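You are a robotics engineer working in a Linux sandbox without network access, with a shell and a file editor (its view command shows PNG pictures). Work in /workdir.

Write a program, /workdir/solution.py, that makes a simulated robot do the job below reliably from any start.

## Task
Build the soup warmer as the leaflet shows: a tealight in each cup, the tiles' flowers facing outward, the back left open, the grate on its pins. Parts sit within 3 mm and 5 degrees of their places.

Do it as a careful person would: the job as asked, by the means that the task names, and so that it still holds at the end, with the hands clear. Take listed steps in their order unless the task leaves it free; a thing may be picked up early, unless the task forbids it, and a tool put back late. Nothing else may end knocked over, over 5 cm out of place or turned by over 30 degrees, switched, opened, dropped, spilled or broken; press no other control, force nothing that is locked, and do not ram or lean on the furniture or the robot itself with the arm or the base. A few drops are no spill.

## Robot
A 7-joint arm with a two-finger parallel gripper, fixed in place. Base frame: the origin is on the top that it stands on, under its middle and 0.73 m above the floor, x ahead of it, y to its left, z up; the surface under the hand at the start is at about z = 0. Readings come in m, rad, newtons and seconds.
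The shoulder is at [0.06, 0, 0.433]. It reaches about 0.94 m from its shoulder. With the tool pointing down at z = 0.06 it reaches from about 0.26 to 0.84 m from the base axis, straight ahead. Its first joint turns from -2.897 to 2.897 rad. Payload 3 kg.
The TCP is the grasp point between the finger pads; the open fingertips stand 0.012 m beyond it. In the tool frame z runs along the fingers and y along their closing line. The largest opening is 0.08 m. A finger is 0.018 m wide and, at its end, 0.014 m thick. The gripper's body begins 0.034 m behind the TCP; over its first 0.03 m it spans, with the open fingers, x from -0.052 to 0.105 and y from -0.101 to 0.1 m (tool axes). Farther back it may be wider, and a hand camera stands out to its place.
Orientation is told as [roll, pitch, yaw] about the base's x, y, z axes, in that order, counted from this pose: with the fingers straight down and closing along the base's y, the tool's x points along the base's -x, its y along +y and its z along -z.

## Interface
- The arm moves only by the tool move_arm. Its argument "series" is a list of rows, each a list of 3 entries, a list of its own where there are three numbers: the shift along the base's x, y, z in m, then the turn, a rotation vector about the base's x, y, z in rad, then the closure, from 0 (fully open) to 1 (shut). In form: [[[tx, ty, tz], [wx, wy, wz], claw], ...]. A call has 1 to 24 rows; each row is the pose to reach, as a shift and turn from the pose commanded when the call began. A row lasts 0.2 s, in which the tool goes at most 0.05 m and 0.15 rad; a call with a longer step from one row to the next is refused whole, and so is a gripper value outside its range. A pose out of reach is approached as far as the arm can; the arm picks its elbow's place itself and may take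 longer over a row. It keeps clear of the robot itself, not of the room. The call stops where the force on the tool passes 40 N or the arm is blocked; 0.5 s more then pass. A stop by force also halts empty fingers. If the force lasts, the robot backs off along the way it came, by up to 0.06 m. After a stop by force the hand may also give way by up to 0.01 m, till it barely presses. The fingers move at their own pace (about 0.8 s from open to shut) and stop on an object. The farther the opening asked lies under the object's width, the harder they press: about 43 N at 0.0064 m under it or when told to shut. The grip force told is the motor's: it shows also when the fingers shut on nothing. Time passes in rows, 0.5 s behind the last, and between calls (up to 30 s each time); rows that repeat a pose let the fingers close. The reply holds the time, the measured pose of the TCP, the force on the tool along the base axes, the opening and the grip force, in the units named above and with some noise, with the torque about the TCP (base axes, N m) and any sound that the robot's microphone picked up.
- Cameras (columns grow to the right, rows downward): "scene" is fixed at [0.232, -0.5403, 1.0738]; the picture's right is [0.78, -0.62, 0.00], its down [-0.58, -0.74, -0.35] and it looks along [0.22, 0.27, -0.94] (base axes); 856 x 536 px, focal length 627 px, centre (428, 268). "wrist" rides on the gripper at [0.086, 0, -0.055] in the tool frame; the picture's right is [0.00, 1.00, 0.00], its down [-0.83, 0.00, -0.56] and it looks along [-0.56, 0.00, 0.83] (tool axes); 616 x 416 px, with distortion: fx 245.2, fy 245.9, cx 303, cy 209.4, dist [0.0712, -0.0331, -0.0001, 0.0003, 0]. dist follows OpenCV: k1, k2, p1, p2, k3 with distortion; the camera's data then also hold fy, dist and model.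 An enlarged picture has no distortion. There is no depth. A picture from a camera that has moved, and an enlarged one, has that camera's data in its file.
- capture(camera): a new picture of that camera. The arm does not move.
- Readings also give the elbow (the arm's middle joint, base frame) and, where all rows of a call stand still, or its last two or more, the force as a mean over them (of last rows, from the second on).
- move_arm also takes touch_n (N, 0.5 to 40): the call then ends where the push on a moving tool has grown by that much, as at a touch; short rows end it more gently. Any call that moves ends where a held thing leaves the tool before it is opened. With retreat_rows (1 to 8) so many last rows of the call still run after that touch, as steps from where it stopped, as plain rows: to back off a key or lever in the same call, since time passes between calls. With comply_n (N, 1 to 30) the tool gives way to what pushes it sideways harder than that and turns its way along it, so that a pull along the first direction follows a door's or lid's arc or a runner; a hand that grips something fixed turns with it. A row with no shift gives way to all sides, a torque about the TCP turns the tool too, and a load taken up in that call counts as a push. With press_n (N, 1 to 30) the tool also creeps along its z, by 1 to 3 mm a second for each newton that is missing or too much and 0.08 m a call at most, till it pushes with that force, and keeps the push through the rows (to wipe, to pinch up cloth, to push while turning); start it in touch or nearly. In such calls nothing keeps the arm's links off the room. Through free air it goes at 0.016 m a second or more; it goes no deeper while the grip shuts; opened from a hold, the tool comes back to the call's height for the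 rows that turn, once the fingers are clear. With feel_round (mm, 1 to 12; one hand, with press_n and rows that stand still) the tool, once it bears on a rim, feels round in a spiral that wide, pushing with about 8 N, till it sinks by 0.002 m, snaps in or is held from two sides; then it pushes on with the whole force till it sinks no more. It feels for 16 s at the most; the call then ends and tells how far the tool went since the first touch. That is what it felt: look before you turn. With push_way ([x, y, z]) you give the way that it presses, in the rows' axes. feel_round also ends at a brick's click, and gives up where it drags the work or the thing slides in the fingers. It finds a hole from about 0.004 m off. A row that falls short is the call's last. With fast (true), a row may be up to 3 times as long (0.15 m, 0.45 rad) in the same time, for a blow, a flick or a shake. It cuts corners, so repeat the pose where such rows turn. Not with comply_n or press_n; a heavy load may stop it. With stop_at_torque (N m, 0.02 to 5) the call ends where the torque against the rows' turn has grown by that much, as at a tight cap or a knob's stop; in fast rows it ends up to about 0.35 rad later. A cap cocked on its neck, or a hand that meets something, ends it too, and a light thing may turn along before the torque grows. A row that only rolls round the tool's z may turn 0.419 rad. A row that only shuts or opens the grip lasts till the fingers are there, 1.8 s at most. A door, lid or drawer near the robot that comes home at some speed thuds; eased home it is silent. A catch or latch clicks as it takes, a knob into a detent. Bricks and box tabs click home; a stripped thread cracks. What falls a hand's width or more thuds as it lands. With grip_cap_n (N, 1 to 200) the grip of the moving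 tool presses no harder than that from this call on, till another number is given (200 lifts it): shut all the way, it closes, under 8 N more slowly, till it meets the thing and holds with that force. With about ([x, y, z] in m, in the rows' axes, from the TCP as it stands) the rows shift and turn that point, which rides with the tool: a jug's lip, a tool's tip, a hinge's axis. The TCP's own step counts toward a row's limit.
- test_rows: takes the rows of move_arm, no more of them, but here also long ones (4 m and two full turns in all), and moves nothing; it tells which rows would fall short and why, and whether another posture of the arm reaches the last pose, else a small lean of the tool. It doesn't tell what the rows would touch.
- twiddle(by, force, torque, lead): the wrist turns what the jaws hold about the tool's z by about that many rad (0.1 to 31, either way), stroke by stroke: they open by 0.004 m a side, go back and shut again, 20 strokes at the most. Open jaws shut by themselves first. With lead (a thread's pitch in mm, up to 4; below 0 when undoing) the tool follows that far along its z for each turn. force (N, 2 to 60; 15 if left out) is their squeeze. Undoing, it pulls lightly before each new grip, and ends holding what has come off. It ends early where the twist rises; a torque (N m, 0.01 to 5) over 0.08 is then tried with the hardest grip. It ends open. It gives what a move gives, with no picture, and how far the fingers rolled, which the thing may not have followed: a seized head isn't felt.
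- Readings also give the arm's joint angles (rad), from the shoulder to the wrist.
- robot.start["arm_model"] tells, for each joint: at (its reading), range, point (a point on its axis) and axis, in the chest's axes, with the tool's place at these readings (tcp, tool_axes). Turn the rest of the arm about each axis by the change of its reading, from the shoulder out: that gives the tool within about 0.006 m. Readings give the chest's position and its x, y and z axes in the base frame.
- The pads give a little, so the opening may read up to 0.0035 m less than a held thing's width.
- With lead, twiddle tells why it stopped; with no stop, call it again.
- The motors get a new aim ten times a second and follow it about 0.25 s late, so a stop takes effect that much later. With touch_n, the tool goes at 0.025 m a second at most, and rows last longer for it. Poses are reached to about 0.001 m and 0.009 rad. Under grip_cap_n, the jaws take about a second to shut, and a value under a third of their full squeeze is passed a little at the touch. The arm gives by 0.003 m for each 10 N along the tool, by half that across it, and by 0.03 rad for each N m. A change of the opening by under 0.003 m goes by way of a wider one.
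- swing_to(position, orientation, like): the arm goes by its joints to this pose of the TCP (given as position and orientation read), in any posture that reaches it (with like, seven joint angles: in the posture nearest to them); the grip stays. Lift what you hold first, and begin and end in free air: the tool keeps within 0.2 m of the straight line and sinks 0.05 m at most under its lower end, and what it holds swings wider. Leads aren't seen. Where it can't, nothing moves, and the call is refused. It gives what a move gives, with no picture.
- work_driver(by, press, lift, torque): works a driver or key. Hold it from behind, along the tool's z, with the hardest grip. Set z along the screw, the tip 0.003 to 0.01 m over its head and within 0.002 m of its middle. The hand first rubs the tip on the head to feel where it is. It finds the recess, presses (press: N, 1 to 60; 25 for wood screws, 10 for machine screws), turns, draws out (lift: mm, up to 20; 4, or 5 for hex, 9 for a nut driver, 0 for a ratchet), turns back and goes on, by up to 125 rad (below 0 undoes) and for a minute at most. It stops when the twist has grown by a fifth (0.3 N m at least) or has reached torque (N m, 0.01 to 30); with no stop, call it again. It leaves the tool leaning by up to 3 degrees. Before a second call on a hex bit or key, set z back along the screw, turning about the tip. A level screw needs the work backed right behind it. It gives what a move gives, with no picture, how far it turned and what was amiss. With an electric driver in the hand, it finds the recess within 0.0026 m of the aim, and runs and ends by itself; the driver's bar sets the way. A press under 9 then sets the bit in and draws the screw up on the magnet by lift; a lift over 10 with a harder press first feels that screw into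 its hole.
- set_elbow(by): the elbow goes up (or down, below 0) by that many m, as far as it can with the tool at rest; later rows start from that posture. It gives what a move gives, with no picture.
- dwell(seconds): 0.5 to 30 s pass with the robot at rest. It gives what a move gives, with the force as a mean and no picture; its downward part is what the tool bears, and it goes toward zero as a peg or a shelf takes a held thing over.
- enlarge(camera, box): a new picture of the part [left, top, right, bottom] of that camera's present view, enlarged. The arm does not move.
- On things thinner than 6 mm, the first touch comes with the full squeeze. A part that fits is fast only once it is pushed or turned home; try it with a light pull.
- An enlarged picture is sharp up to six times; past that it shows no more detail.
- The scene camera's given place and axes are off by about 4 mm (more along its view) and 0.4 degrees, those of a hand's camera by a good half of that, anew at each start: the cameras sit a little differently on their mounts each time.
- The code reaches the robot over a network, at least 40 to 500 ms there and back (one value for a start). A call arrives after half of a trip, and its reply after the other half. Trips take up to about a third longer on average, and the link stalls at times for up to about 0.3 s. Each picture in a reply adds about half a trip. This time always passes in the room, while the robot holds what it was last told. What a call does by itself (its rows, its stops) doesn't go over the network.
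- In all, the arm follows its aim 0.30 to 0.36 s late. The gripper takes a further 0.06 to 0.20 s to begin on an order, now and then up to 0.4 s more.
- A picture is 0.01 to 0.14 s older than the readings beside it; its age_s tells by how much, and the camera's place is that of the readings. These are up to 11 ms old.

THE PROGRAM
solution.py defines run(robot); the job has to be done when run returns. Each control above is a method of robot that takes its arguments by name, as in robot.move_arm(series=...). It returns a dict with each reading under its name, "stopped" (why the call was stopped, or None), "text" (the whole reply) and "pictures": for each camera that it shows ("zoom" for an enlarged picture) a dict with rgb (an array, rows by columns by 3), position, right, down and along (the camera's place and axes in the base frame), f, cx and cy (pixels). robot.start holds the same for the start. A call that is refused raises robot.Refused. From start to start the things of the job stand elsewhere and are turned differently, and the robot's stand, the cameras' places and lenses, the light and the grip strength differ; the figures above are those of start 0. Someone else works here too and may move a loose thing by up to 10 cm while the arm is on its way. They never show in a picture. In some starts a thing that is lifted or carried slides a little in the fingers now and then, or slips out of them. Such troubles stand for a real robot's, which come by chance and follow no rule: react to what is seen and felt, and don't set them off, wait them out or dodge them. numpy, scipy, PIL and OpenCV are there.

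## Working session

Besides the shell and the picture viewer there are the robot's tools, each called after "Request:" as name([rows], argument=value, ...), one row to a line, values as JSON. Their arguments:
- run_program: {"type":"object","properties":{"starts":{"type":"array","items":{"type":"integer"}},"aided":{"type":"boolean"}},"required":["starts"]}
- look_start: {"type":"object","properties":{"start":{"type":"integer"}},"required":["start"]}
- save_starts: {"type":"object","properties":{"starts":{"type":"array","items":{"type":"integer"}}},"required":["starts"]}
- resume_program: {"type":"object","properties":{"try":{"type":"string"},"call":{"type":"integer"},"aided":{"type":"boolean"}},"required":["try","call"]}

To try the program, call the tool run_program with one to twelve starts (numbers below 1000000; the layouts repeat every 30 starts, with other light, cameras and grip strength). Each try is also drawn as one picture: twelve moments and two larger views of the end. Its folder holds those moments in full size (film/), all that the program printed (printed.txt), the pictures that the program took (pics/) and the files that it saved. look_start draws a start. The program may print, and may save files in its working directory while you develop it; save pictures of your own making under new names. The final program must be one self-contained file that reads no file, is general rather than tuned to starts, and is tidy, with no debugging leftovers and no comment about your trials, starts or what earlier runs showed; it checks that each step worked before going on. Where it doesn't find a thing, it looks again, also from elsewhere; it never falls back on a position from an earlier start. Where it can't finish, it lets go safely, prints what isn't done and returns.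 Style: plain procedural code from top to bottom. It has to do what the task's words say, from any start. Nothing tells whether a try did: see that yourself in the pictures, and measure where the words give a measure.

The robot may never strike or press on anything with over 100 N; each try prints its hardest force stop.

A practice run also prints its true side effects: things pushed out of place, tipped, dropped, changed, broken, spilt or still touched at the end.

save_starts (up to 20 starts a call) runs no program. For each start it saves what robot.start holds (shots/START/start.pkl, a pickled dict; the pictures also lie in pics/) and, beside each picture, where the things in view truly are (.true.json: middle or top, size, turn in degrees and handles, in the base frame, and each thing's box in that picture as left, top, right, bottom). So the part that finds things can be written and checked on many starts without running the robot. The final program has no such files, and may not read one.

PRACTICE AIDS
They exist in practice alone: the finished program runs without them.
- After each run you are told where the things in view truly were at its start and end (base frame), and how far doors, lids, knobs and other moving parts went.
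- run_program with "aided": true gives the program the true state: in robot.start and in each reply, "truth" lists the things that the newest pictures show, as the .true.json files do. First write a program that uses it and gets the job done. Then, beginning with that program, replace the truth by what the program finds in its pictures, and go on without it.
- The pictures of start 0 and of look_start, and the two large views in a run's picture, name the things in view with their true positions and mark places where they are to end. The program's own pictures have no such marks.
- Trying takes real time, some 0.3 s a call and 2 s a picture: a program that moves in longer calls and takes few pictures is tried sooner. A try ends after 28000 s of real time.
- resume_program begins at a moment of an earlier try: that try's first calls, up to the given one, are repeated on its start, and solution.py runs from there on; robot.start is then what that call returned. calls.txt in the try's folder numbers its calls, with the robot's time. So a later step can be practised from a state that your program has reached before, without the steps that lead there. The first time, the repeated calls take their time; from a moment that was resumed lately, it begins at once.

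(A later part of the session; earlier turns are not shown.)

View /workdir/v/sheet2.png

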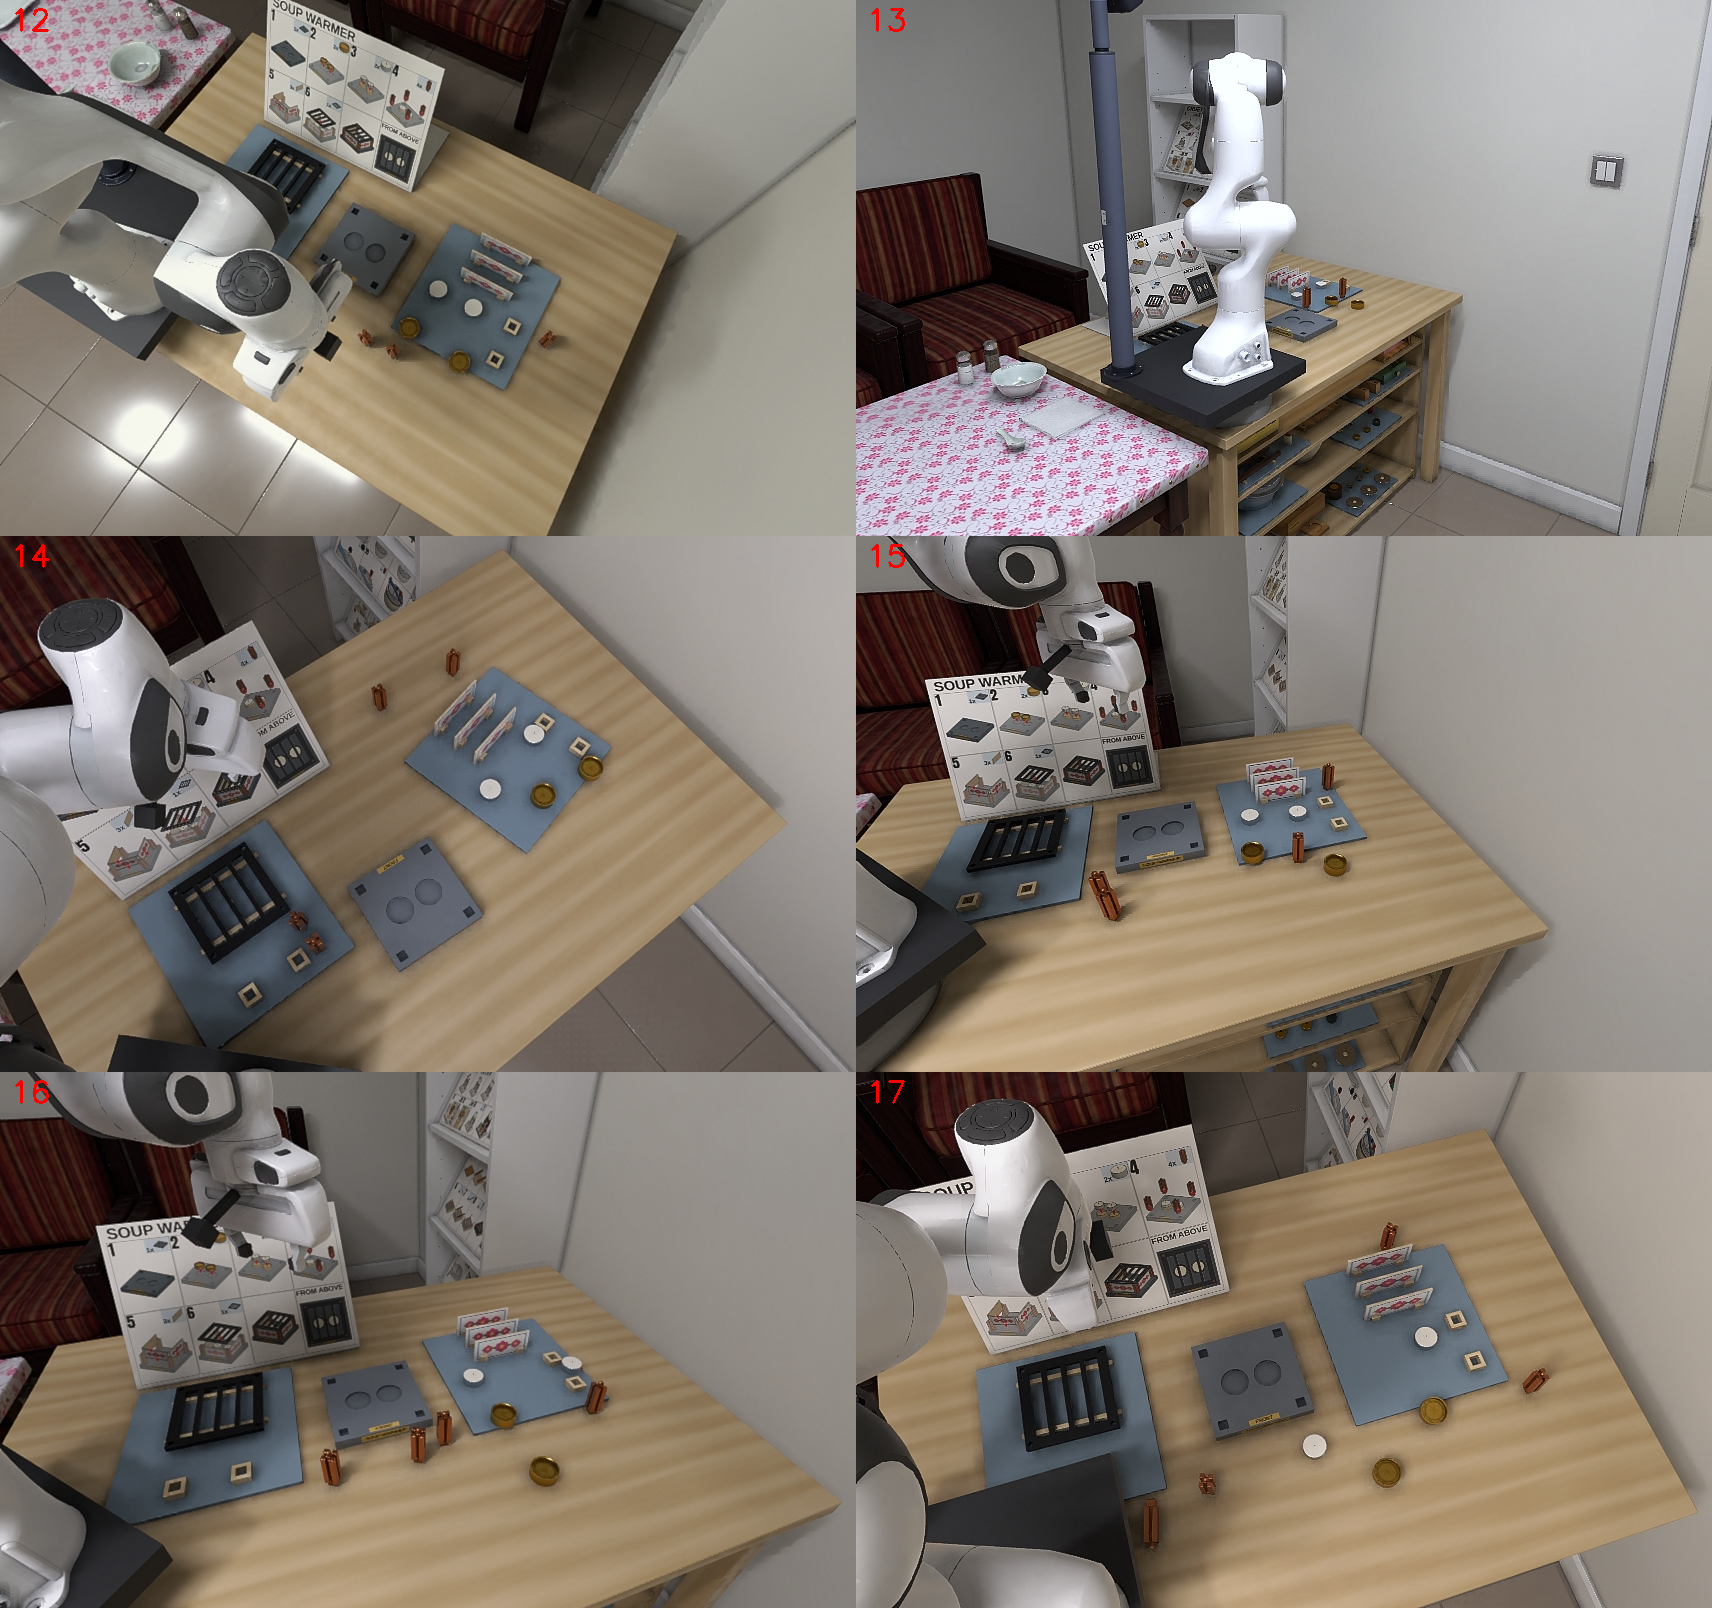

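View /workdir/v/sheet3.png

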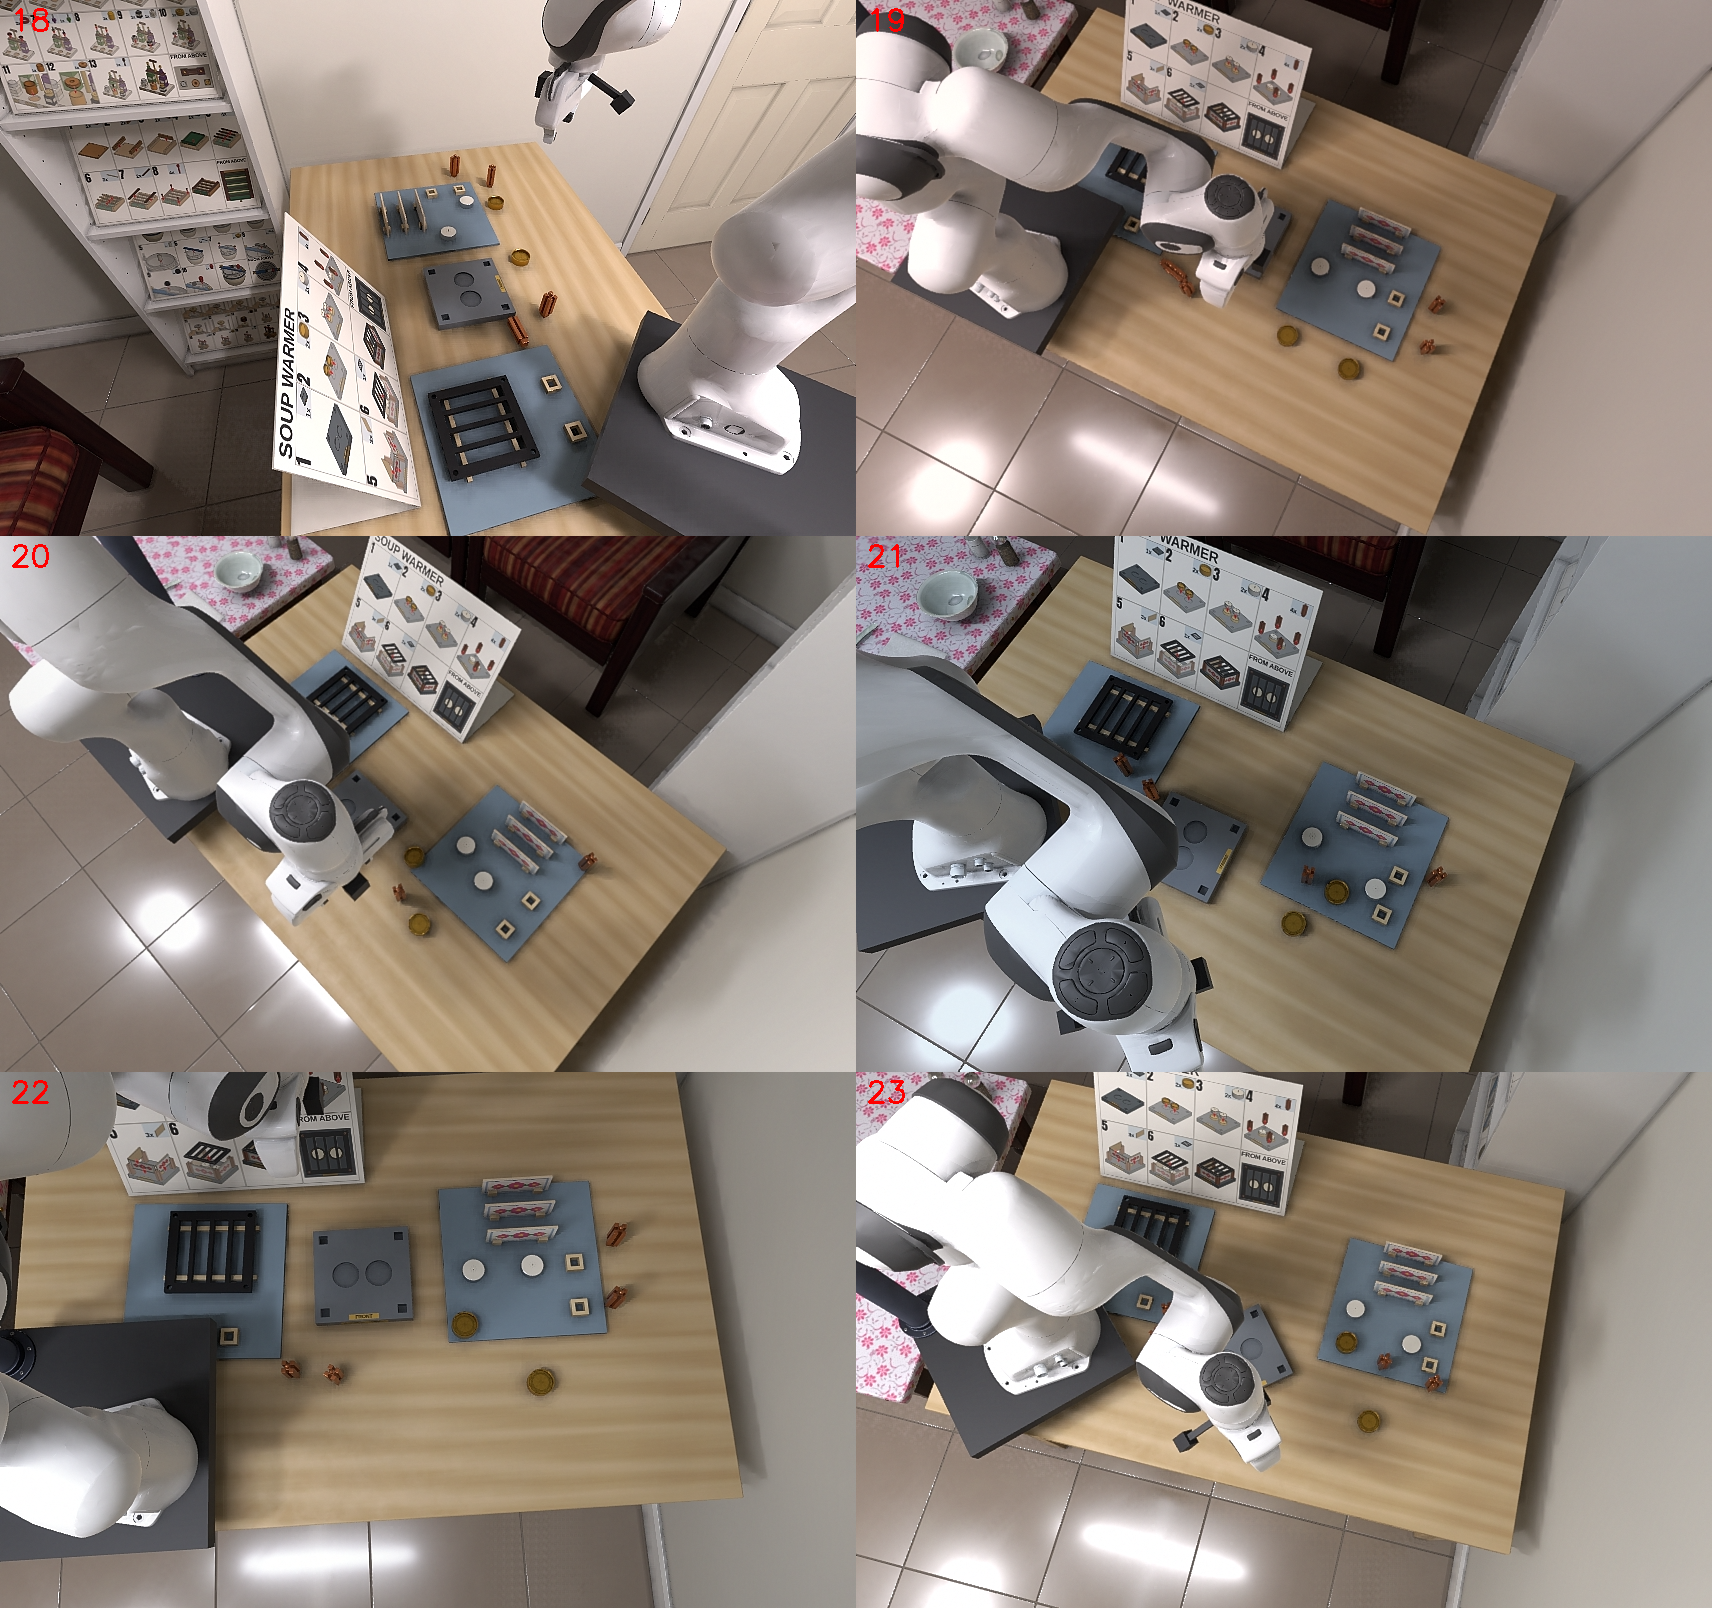

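View /workdir/v/sheet4.png

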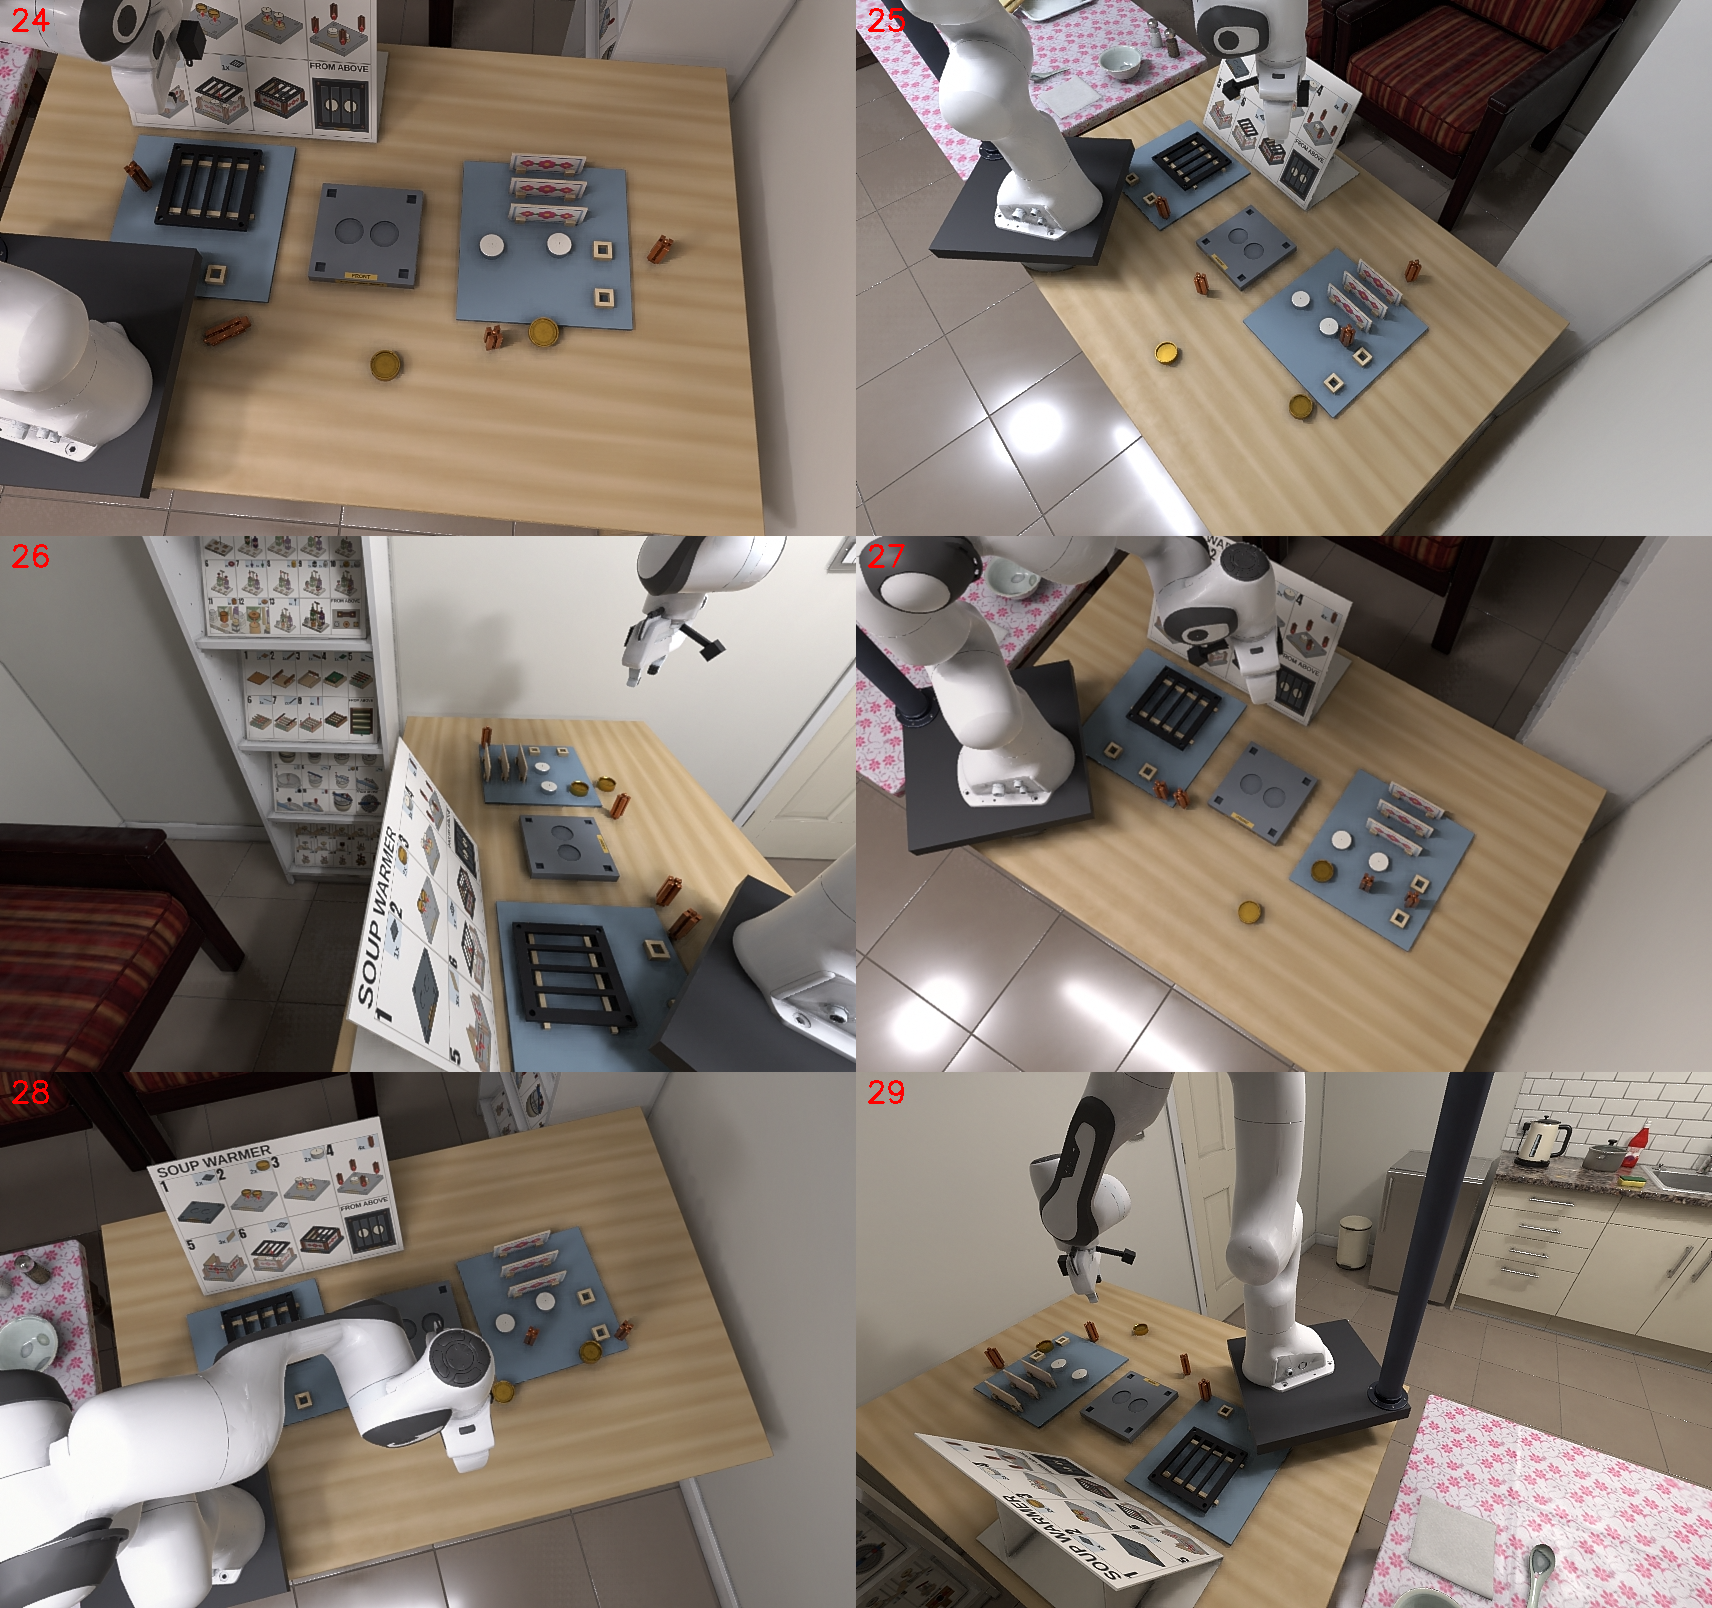

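```bash
cd /workdir; python3 -c "
import json,pickle,numpy as np
np.set_printoptions(precision=3,suppress=True,linewidth=200)
from scipy.spatial.transform import Rotation as Ro
for s in range(30):
    d=pickle.load(open(f'shots/{s}/start.pkl','rb'))
    w=d['pictures']['wrist']
    R=Ro.from_euler('xyz',d['orientation']).as_matrix()@np.diag([-1,1,-1])
    print(s,np.round(d['orientation'],2),R.T@(w['position']-d['position']),R.T@w['along'],R.T@w['right'],w['f'],w['cx'],w['rgb'].shape[:2],w['dist'][:2],np.round(d['chest position'],3),np.round(d['joint angles'],1)[[2,6]])
print(d['arm_model']['range'])
"
```

```text
0 [0. 0. 0.] [ 0.086  0.    -0.055] [-0.562 -0.001  0.827] [-0.     1.     0.002] 245.2 303.0 (416, 616) [ 0.071 -0.033] [ 0.    -0.     0.433] [-0.  -1.1]
1 [0. 0. 0.] [ 0.085 -0.001 -0.054] [-0.563  0.001  0.827] [ 0.002  1.    -0.   ] 245.2 303.0 (416, 616) [ 0.071 -0.033] [0.    0.    0.433] [-0.  -1.2]
2 [0. 0. 0.] [ 0.086  0.    -0.054] [-0.563  0.001  0.826] [ 0.001  1.    -0.001] 245.2 303.0 (416, 616) [ 0.071 -0.033] [ 0.    -0.     0.433] [ 0.  -0.2]
3 [0. 0. 0.] [ 0.086 -0.001 -0.055] [-0.562  0.002  0.827] [ 0.002  1.    -0.001] 245.2 303.0 (416, 616) [ 0.071 -0.033] [0.    0.    0.433] [0.  0.4]
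4 [0. 0. 0.] [ 0.086 -0.001 -0.054] [-0.563  0.     0.827] [0.002 1.    0.001] 245.2 303.0 (416, 616) [ 0.071 -0.033] [-0.    -0.     0.433] [0.1 0.3]
5 [-0. -0.  0.] [ 0.086  0.    -0.054] [-0.562 -0.     0.827] [0.    1.    0.001] 245.2 303.0 (416, 616) [ 0.071 -0.033] [0.    0.    0.433] [-0.  0.]
6 [0. 0. 0.] [ 0.086  0.    -0.054] [-0.562  0.     0.827] [0.001 1.    0.001] 245.2 303.0 (416, 616) [ 0.071 -0.033] [-0.    -0.     0.433] [0.  0.4]
7 [0. 0. 0.] [ 0.085  0.    -0.055] [-0.562  0.001  0.827] [ 0.001  1.    -0.001] 245.2 303.0 (416, 616) [ 0.071 -0.033] [0.    0.    0.433] [0.  0.6]
8 [0. 0. 0.] [ 0.086  0.    -0.054] [-0.562  0.     0.827] [0.001 1.    0.001] 245.2 303.0 (416, 616) [ 0.071 -0.033] [0.    0.    0.433] [-0.8 -0.2]
9 [0. 0. 0.] [ 0.085  0.001 -0.054] [-0.562 -0.001  0.827] [-0.001  1.     0.001] 245.2 303.0 (416, 616) [ 0.071 -0.033] [ 0.    -0.     0.433] [0.  0.5]
10 [0. 0. 0.] [ 0.085  0.    -0.054] [-0.562 -0.002  0.827] [-0.001  1.     0.002] 245.2 303.0 (416, 616) [ 0.071 -0.033] [-0.    -0.     0.433] [-0.  -0.7]
11 [0. 0. 0.] [ 0.086 -0.    -0.054] [-0.564  0.     0.826] [-0.  1. -0.] 245.2 303.0 (416, 616) [ 0.071 -0.033] [ 0.    -0.     0.433] [-0.2  0. ]
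12 [0. 0. 0.] [ 0.085  0.    -0.054] [-0.563 -0.001  0.827] [-0.001  1.     0.   ] 245.2 303.0 (416, 616) [ 0.071 -0.033] [-0.    -0.     0.433] [0.  0.1]
13 [0. 0. 0.] [ 0.085  0.    -0.055] [-0.561  0.     0.828] [0.001 1.    0.001] 245.2 303.0 (416, 616) [ 0.071 -0.033] [-0.    -0.     0.433] [0.  0.7]
14 [0. 0. 0.] [ 0.086 -0.    -0.054] [-0.563  0.001  0.827] [ 0.001  1.    -0.001] 245.2 303.0 (416, 616) [ 0.071 -0.033] [0.    0.    0.433] [0.  0.3]
15 [0. 0. 0.] [ 0.085  0.    -0.054] [-0.562  0.001  0.828] [ 0.002  1.    -0.   ] 245.2 303.0 (416, 616) [ 0.071 -0.033] [-0.    -0.     0.433] [-0.6 -0.1]
16 [0. 0. 0.] [ 0.085  0.    -0.054] [-0.562  0.     0.827] [ 0.  1. -0.] 245.2 303.0 (416, 616) [ 0.071 -0.033] [-0.    -0.     0.433] [-0.3 -0.1]
17 [0. 0. 0.] [ 0.086  0.    -0.054] [-0.562  0.     0.827] [-0.  1. -0.] 245.2 303.0 (416, 616) [ 0.071 -0.033] [-0.    -0.     0.433] [0.  1.2]
18 [0. 0. 0.] [ 0.085  0.    -0.054] [-0.562  0.001  0.827] [ 0.001  1.    -0.   ] 245.2 303.0 (416, 616) [ 0.071 -0.033] [-0.    -0.     0.433] [-0.  -0.6]
19 [0. 0. 0.] [ 0.086 -0.    -0.054] [-0.561  0.001  0.828] [-0.001  1.    -0.002] 245.2 303.0 (416, 616) [ 0.071 -0.033] [ 0.    -0.     0.433] [0.  0.4]
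20 [0. 0. 0.] [ 0.085  0.001 -0.055] [-0.562 -0.001  0.827] [0.    1.    0.001] 245.2 303.0 (416, 616) [ 0.071 -0.033] [-0.    -0.     0.433] [0.  0.1]
21 [0. 0. 0.] [ 0.086  0.    -0.054] [-0.564 -0.001  0.826] [0.001 1.    0.001] 245.2 303.0 (416, 616) [ 0.071 -0.033] [ 0.    -0.     0.433] [ 0. -1.]
22 [0. 0. 0.] [ 0.086  0.001 -0.054] [-0.563 -0.     0.827] [-0.  1. -0.] 245.2 303.0 (416, 616) [ 0.071 -0.033] [0.    0.    0.433] [-0.  1.]
23 [0. 0. 0.] [ 0.086 -0.001 -0.055] [-0.563  0.002  0.827] [ 0.002  1.    -0.001] 245.2 303.0 (416, 616) [ 0.071 -0.033] [ 0.    -0.     0.433] [-0.  -1.1]
24 [0. 0. 0.] [ 0.086  0.001 -0.054] [-0.562 -0.     0.827] [0.    1.    0.001] 245.2 303.0 (416, 616) [ 0.071 -0.033] [ 0.    -0.     0.433] [0.1 1.4]
25 [0. 0. 0.] [ 0.086  0.    -0.054] [-0.563  0.001  0.826] [ 0.001  1.    -0.001] 245.2 303.0 (416, 616) [ 0.071 -0.033] [-0.    -0.     0.433] [0.  0.2]
26 [0. 0. 0.] [ 0.086 -0.001 -0.055] [-0.563  0.     0.827] [0.002 1.    0.001] 245.2 303.0 (416, 616) [ 0.071 -0.033] [0.    0.    0.433] [-0.  -0.7]
27 [0. 0. 0.] [ 0.085 -0.    -0.054] [-0.562  0.002  0.827] [-0.     1.    -0.002] 245.2 303.0 (416, 616) [ 0.071 -0.033] [ 0.    -0.     0.433] [-0.2  0. ]
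28 [0. 0. 0.] [ 0.086 -0.    -0.054] [-0.563 -0.002  0.827] [-0.002  1.     0.001] 245.2 303.0 (416, 616) [ 0.071 -0.033] [-0.    -0.     0.433] [0.  0.1]
29 [0. 0. 0.] [ 0.085  0.    -0.055] [-0.561  0.     0.828] [ 0.  1. -0.] 245.2 303.0 (416, 616) [ 0.071 -0.033] [ 0.    -0.     0.433] [-0.  -0.5]
[[-2.86234, 2.86234], [-1.72788, 1.72788], [-2.86234, 2.86234], [0.10472, 3.03687], [-2.86234, 2.86234], [-0.57596, 3.12414], [-3.64774, 2.07694]]
```

```bash
cd /workdir; mkdir -p dev; cat > dev/base0.py <<'EOF'
import time, json, pickle
import numpy as np, cv2
from scipy.spatial.transform import Rotation as Ro
np.set_printoptions(precision=4,suppress=True,linewidth=200)
R0=np.diag([-1.,1,-1])
S={}
def rz(a): return Ro.from_rotvec([0,0,a]).as_matrix()
def ry(a): return Ro.from_rotvec([0,a,0]).as_matrix()
def rx(a): return Ro.from_rotvec([a,0,0]).as_matrix()
def pose(r): return np.array(r['position']),Ro.from_euler('xyz',r['orientation']).as_matrix()@R0
def init(robot):
    S['robot']=robot; S['r']=robot.start; S['p'],S['R']=pose(robot.start); S['claw']=0.
def go(p,R=None,claw=None,step=0.045,**kw):
    robot=S['robot']; p=np.array(p,float)
    if R is None: R=S['R']
    if claw is None: claw=S['claw']
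    while True:
        d=p-S['p']; w=Ro.from_matrix(R@S['R'].T).as_rotvec()
        n=max(1,int(np.ceil(max(np.linalg.norm(d)/step,np.linalg.norm(w)/0.14))))
        m=min(n,24)
        r=robot.move_arm(series=[[(d*(i+1)/n).tolist(),(w*(i+1)/n).tolist(),claw] for i in range(m)],**kw)
        S['p']=S['p']+d*m/n; S['R']=Ro.from_rotvec(w*m/n).as_matrix()@S['R']; S['r']=r; S['claw']=claw
        if r['stopped']:
            print('STOP',r['text']); S['p'],S['R']=pose(r); return r
        if m==n: return r
def proj(c,P):
    P=np.atleast_2d(P)-c['position']; z=P@c['along']; x=P@c['right']/z; y=P@c['down']/z
    if 'dist' in c:
        k=c['dist']; r2=x*x+y*y; s=1+k[0]*r2+k[1]*r2*r2; x=x*s;y=y*s
    return np.c_[c['f']*x+c['cx'],c.get('fy',c['f'])*y+c['cy']]
def look(target,az,el,dist):
    # camera at azimuth az (direction of view), elevation el (pi/2 = straight down)
    Rt=rz(az)@ry(el-np.radians(55.8))@R0
    al=Rt@np.array([-0.562,0,0.827]); c=np.array(target)-al*dist
    return c-Rt@np.array([0.0855,0,-0.0545]),Rt
def zoom(target,rad,cam='wrist'):
    c=S['r']['pictures'].get(cam) or S['robot'].capture(camera=cam)['pictures'][cam]
    u=proj(c,target)[0]; z=(np.array(target)-c['position'])@c['along']; h=rad/z*c['f']
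    H,W=c['rgb'].shape[:2]
    b=[int(max(0,u[0]-h*1.48)),int(max(0,u[1]-h)),int(min(W,u[0]+h*1.48)),int(min(H,u[1]+h))]
    r=S['robot'].enlarge(camera=cam,box=b); z=r['pictures']['zoom']
    print('zoom',b,{k:(v if k!='rgb' else v.shape) for k,v in z.items()})
    return z
EOF
cat > dev/e1.py <<'EOF'
def run(robot):
    init(robot)
    T=robot.start['truth']; print(T)
    g=lambda n:[t for t in T if n in t['name']]
    r=go([0.4,-0.2,0.33]); print(r['text'], r.keys(), r['pictures'].keys())
    for b in ([170,40,300,125],[290,20,420,110],[170,130,300,215],[290,105,420,195]):
        z=robot.enlarge(camera='scene',box=b)
    print(z['text'])
    b=np.array(g('base')[0]['centre'])
    go(*look(b,0.0,1.2,0.3)); zoom(b,0.1)
    zoom(b+rz(-np.pi/4)@[0.064,-0.064,0.011],0.03)
    p=np.array(g('post')[0]['centre']); print(g('post'))
    for t in g('post'):
        if abs(t['centre'][1]+0.27)<0.05: p=np.array(t['centre'])
    go(*look(p,0.0,0.8,0.28)); zoom(p,0.045)
    go(*look(p,0.0,1.55,0.28)); zoom(p,0.03)
    p=np.array(g('tile')[0]['centre'])
    go(*look(p,0.5,0.9,0.3)); zoom(p,0.08)
    p=np.array(g('grate')[0]['centre'])
    go([0.5,-0.1,0.3])
    go(*look(p,0.7,1.1,0.3)); zoom(p,0.1)
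    p=np.array(g('cup')[0]['centre'])
    go([0.5,-0.2,0.3])
    go(*look(p,0,1.0,0.25)); zoom(p,0.04)
    p=np.array(g('tealight')[0]['centre'])
    go(*look(p,0,1.0,0.25)); zoom(p,0.04)
EOF
cat dev/base0.py dev/e1.py > solution.py
```

```text
(no output)
```

Request:
run_program(starts=[6], aided=true)

```text
start 6: the program ran to its end; ended at 26 s after 30 calls; force stops 0; side effects: none; picture: runs/004_start6/film.png
truly, at the start (base frame, m): warmer base middle [0.552, -0.127, 0.011], turned -45.0 degrees; candle cup middle [0.552, -0.329, 0.013], turned 111.0 degrees; tealight middle [0.682, -0.265, 0.016], turned -45.0 degrees; candle cup middle [0.599, -0.394, 0.009], turned -93.0 degrees; tealight middle [0.707, -0.341, 0.016], turned -24.0 degrees; grooved post middle [0.581, -0.27, 0.037], turned -77.0 degrees; grooved post middle [0.752, -0.047, 0.037], turned -124.0 degrees; grooved post middle [0.373, -0.145, 0.037], turned -42.0 degrees; grooved post middle [0.426, -0.101, 0.037], turned -52.0 degrees; flowered tile middle [0.782, -0.285, 0.033], turned -45.0 degrees; flowered tile middle [0.815, -0.253, 0.033], turned -45.0 degrees; flowered tile middle [0.847, -0.22, 0.033], turned -45.0 degrees; pot grate middle [0.376, 0.13, 0.021], turned -45.0 degrees; leaflet middle [0.602, 0.207, 0.133], turned -45.0 degrees; parts board middle [0.337, 0.105, 0.011], turned -45.0 degrees
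truly, at the end (base frame, m): warmer base middle [0.552, -0.127, 0.011], turned -45.0 degrees; candle cup middle [0.552, -0.329, 0.013], turned 111.0 degrees; tealight middle [0.682, -0.265, 0.016], turned -45.0 degrees; candle cup middle [0.599, -0.394, 0.009], turned -93.0 degrees; tealight middle [0.707, -0.341, 0.016], turned -24.0 degrees; grooved post middle [0.581, -0.27, 0.037], turned -77.0 degrees; grooved post middle [0.752, -0.047, 0.037], turned -124.0 degrees; grooved post middle [0.373, -0.145, 0.037], turned -42.0 degrees; grooved post middle [0.426, -0.101, 0.037], turned -52.0 degrees; flowered tile middle [0.782, -0.285, 0.033], turned -45.0 degrees; flowered tile middle [0.815, -0.253, 0.033], turned -45.0 degrees; flowered tile middle [0.847, -0.22, 0.033], turned -45.0 degrees; parts board middle [0.757, -0.311, 0.011], turned -45.0 degrees
, -0.1233,  0.2906]), 'right': array([ 0.0031,  1.    , -0.0013]), 'down': array([ 0.9313, -0.0024,  0.3642]), 'along': array([ 0.3642, -0.0024, -0.9313]), 'f': 2015.6, 'cx': 962.6, 'cy': 191.3, 'age_s': 0.084, 'rgb': (417, 616, 3)}
[{'name': 'grooved post', 'centre': [0.581, -0.27, 0.037], 'size': [0.02, 0.02, 0.073], 'yaw': -77.0, 'tilt': 0, 'foot_top_z': [0.0, 0.073]}, {'name': 'grooved post', 'centre': [0.752, -0.047, 0.037], 'size': [0.02, 0.02, 0.073], 'yaw': -124.0, 'tilt': 0, 'foot_top_z': [0.0, 0.073]}, {'name': 'grooved post', 'centre': [0.373, -0.145, 0.037], 'size': [0.02, 0.02, 0.073], 'yaw': -42.0, 'tilt': 0, 'foot_top_z': [0.0, 0.073]}, {'name': 'grooved post', 'centre': [0.426, -0.101, 0.037], 'size': [0.02, 0.02, 0.073], 'yaw': -52.0, 'tilt': 0, 'foot_top_z': [0.0, 0.073]}]
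zoom [238, 169, 355, 248] {'position': array([ 0.3867, -0.2637,  0.2387]), 'right': array([0.0002, 1.    , 0.0018]), 'down': array([ 0.718 , -0.0015,  0.696 ]), 'along': array([ 0.696 ,  0.0011, -0.718 ]), 'f': 1295.7, 'cx': 341.9, 'cy': 212.9, 'age_s': 0.086, 'rgb': (417, 616, 3)}
zoom [263, 182, 340, 234] {'position': array([ 0.576 , -0.2682,  0.3187]), 'right': array([ 0.0006,  1.    , -0.0033]), 'down': array([ 0.9998, -0.0005,  0.0207]), 'along': array([ 0.0207, -0.0034, -0.9998]), 'f': 1965.9, 'cx': 319.9, 'cy': 219.8, 'age_s': 0.076, 'rgb': (417, 616, 3)}
zoom [206, 144, 399, 274] {'position': array([ 0.6186, -0.3748,  0.2689]), 'right': array([-0.4825,  0.8759, -0.0027]), 'down': array([0.6866, 0.3801, 0.6198]), 'along': array([ 0.5439,  0.2972, -0.7848]), 'f': 790.8, 'cx': 309.6, 'cy': 209.6, 'age_s': 0.09, 'rgb': (417, 616, 3)}
zoom [182, 128, 425, 292] {'position': array([0.2735, 0.0404, 0.2867]), 'right': array([-0.6461,  0.7633,  0.0034]), 'down': array([0.6817, 0.5751, 0.4522]), 'along': array([ 0.3432,  0.2945, -0.8919]), 'f': 629.9, 'cx': 306.8, 'cy': 206.9, 'age_s': 0.088, 'rgb': (417, 616, 3)}
zoom [244, 170, 360, 248] {'position': array([ 0.4163, -0.3292,  0.2231]), 'right': array([0.0003, 1.    , 0.0034]), 'down': array([ 0.8402, -0.002 ,  0.5423]), 'along': array([ 0.5423,  0.0027, -0.8402]), 'f': 1307.2, 'cx': 313.1, 'cy': 210.5, 'age_s': 0.102, 'rgb': (417, 616, 3)}
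zoom [243, 171, 359, 249] {'position': array([ 0.5456, -0.264 ,  0.2262]), 'right': array([-0.0015,  1.    ,  0.0024]), 'down': array([ 0.8404, -0.0001,  0.542 ]), 'along': array([ 0.542 ,  0.0028, -0.8404]), 'f': 1307.2, 'cx': 318.6, 'cy': 205.2, 'age_s': 0.104, 'rgb': (417, 616, 3)}
```

```bash
cd /workdir; ls runs/004_start6 runs/004_start6/pics; cat runs/004_start6/calls.txt | cut -c1-150 | head -40; head -c 3500 runs/004_start6/printed.txt | tail -c 1500; cat > dev/mont.py <<'EOF'
import sys,cv2,numpy as np
out=sys.argv[1]; cols=int(sys.argv[2]); sc=float(sys.argv[3]); fs=sys.argv[4:]
ims=[cv2.imread(f) for f in fs]
ims=[cv2.resize(i,None,fx=sc,fy=sc,interpolation=cv2.INTER_AREA if sc<1 else cv2.INTER_CUBIC) for i in ims]
h=max(i.shape[0] for i in ims); w=max(i.shape[1] for i in ims)
rows=-(-len(ims)//cols); M=np.zeros((rows*h,cols*w,3),np.uint8)
for k,(i,f) in enumerate(zip(ims,fs)):
    y,x=k//cols*h,k%cols*w; M[y:y+i.shape[0],x:x+i.shape[1]]=i
    cv2.putText(M,f.split('/')[-1][:-4],(x+3,y+14),0,0.45,(0,255,0),1)
cv2.imwrite(out,M)
EOF
Z=$(ls runs/004_start6/pics/*zoom*.png); python3 dev/mont.py v/a.png 2 0.9 $(echo $Z | cut -d' ' -f1-4);  python3 dev/mont.py v/b.png 3 1 $(echo $Z | cut -d' ' -f5-)
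```

```text
runs/004_start6:
calls.txt
film
film.png
pics
printed.txt
solution.py

runs/004_start6/pics:
000_scene.json
000_scene.png
000_wrist.json
000_wrist.png
002_zoom.json
002_zoom.png
003_zoom.json
003_zoom.png
004_zoom.json
004_zoom.png
005_zoom.json
005_zoom.png
008_wrist.json
008_wrist.png
009_zoom.json
009_zoom.png
010_wrist.json
010_wrist.png
011_zoom.json
011_zoom.png
013_wrist.json
013_wrist.png
014_zoom.json
014_zoom.png
017_wrist.json
017_wrist.png
018_zoom.json
018_zoom.png
020_wrist.json
020_wrist.png
021_zoom.json
021_zoom.png
025_wrist.json
025_wrist.png
026_zoom.json
026_zoom.png
030_wrist.json
030_wrist.png
031_zoom.json
031_zoom.png
033_wrist.json
033_wrist.png
034_zoom.json
034_zoom.png
1 2.5 s move_arm
2 2.6 s enlarge
3 2.8 s enlarge
4 2.9 s enlarge
5 3.1 s enlarge
6 5.5 s move_arm
7 5.6 s capture
8 5.8 s enlarge
9 5.9 s capture
10 6.0 s enlarge
11 8.5 s move_arm
12 8.6 s capture
13 8.7 s enlarge
14 11.6 s move_arm
15 11.7 s capture
16 11.8 s enlarge
17 13.8 s move_arm
18 13.8 s capture
19 14.0 s enlarge
20 16.2 s move_arm
21 18.2 s move_arm
22 18.3 s capture
23 18.4 s enlarge
24 21.7 s move_arm
25 23.6 s move_arm
26 23.7 s capture
27 23.8 s enlarge
28 25.4 s move_arm
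29 25.5 s capture
30 25.6 s enlarge
'name': 'parts board', 'centre': [0.337, 0.105, 0.011], 'size': [0.27, 0.28, 0.021], 'yaw': -45.0, 'tilt': 0, 'foot_top_z': [0.0, 0.021]}]
t: 2.5
position: [0.4007, -0.2016, 0.3299]
orientation: [0.003, 0.0, 0.002]
force: [-0.9, -0.9, -0.4]
torque: [-0.01, 0.02, -0.01]
finger_gap: 0.0799
grip_force: 0.0
joint angles: [-0.065, -0.34, -0.489, 2.683, -0.222, 0.775, -0.372]
elbow: [0.0188, -0.0356, 0.7559]
joints allow a turn about the tool's z of: [2.618, -3.84]
chest position: [-0.0, -0.0002, 0.4331]
chest axes: [[1.0, -0.0001, 0.0], [0.0001, 1.0, 0.0], [0.0, 0.0, 1.0]] dict_keys(['stopped', 'text', 't', 'position', 'orientation', 'force', 'torque', 'finger_gap', 'grip_force', 'joint angles', 'elbow', "joints allow a turn about the tool's z of", 'chest position', 'chest axes', 'truth', 'pictures']) dict_keys([])
5.96 times; it has an f, cx and cy of its own
zoom [179, 126, 421, 290] {'position': array([ 0.4437, -0.1233,  0.2905]), 'right': array([ 0.0031,  1.    , -0.0013]), 'down': array([ 0.9314, -0.0024,  0.3641]), 'along': array([ 0.3641, -0.0024, -0.9314]), 'f': 629.9, 'cx': 315.4, 'cy': 212.0, 'age_s': 0.082, 'rgb': (417, 616, 3)}
zoom [185, 186, 260, 237] {'position': array([ 0.4438, -0.1233,  0.2906]), 'right': array([ 0.0031,  1.    , -0.0013]), 'down': array([ 0.9313, -0.0024,  0.3642]), 'along': array([ 0.3642, -0.0024, -0.9313]), 'f': 2015.6, 'cx': 962.6, 'cy': 191.3, 'age_s': 0.084, 'rgb': (417, 616, 3)}
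[{'name': 'grooved post', 'centre': [0.581, -0.27, 0.037], 's
```

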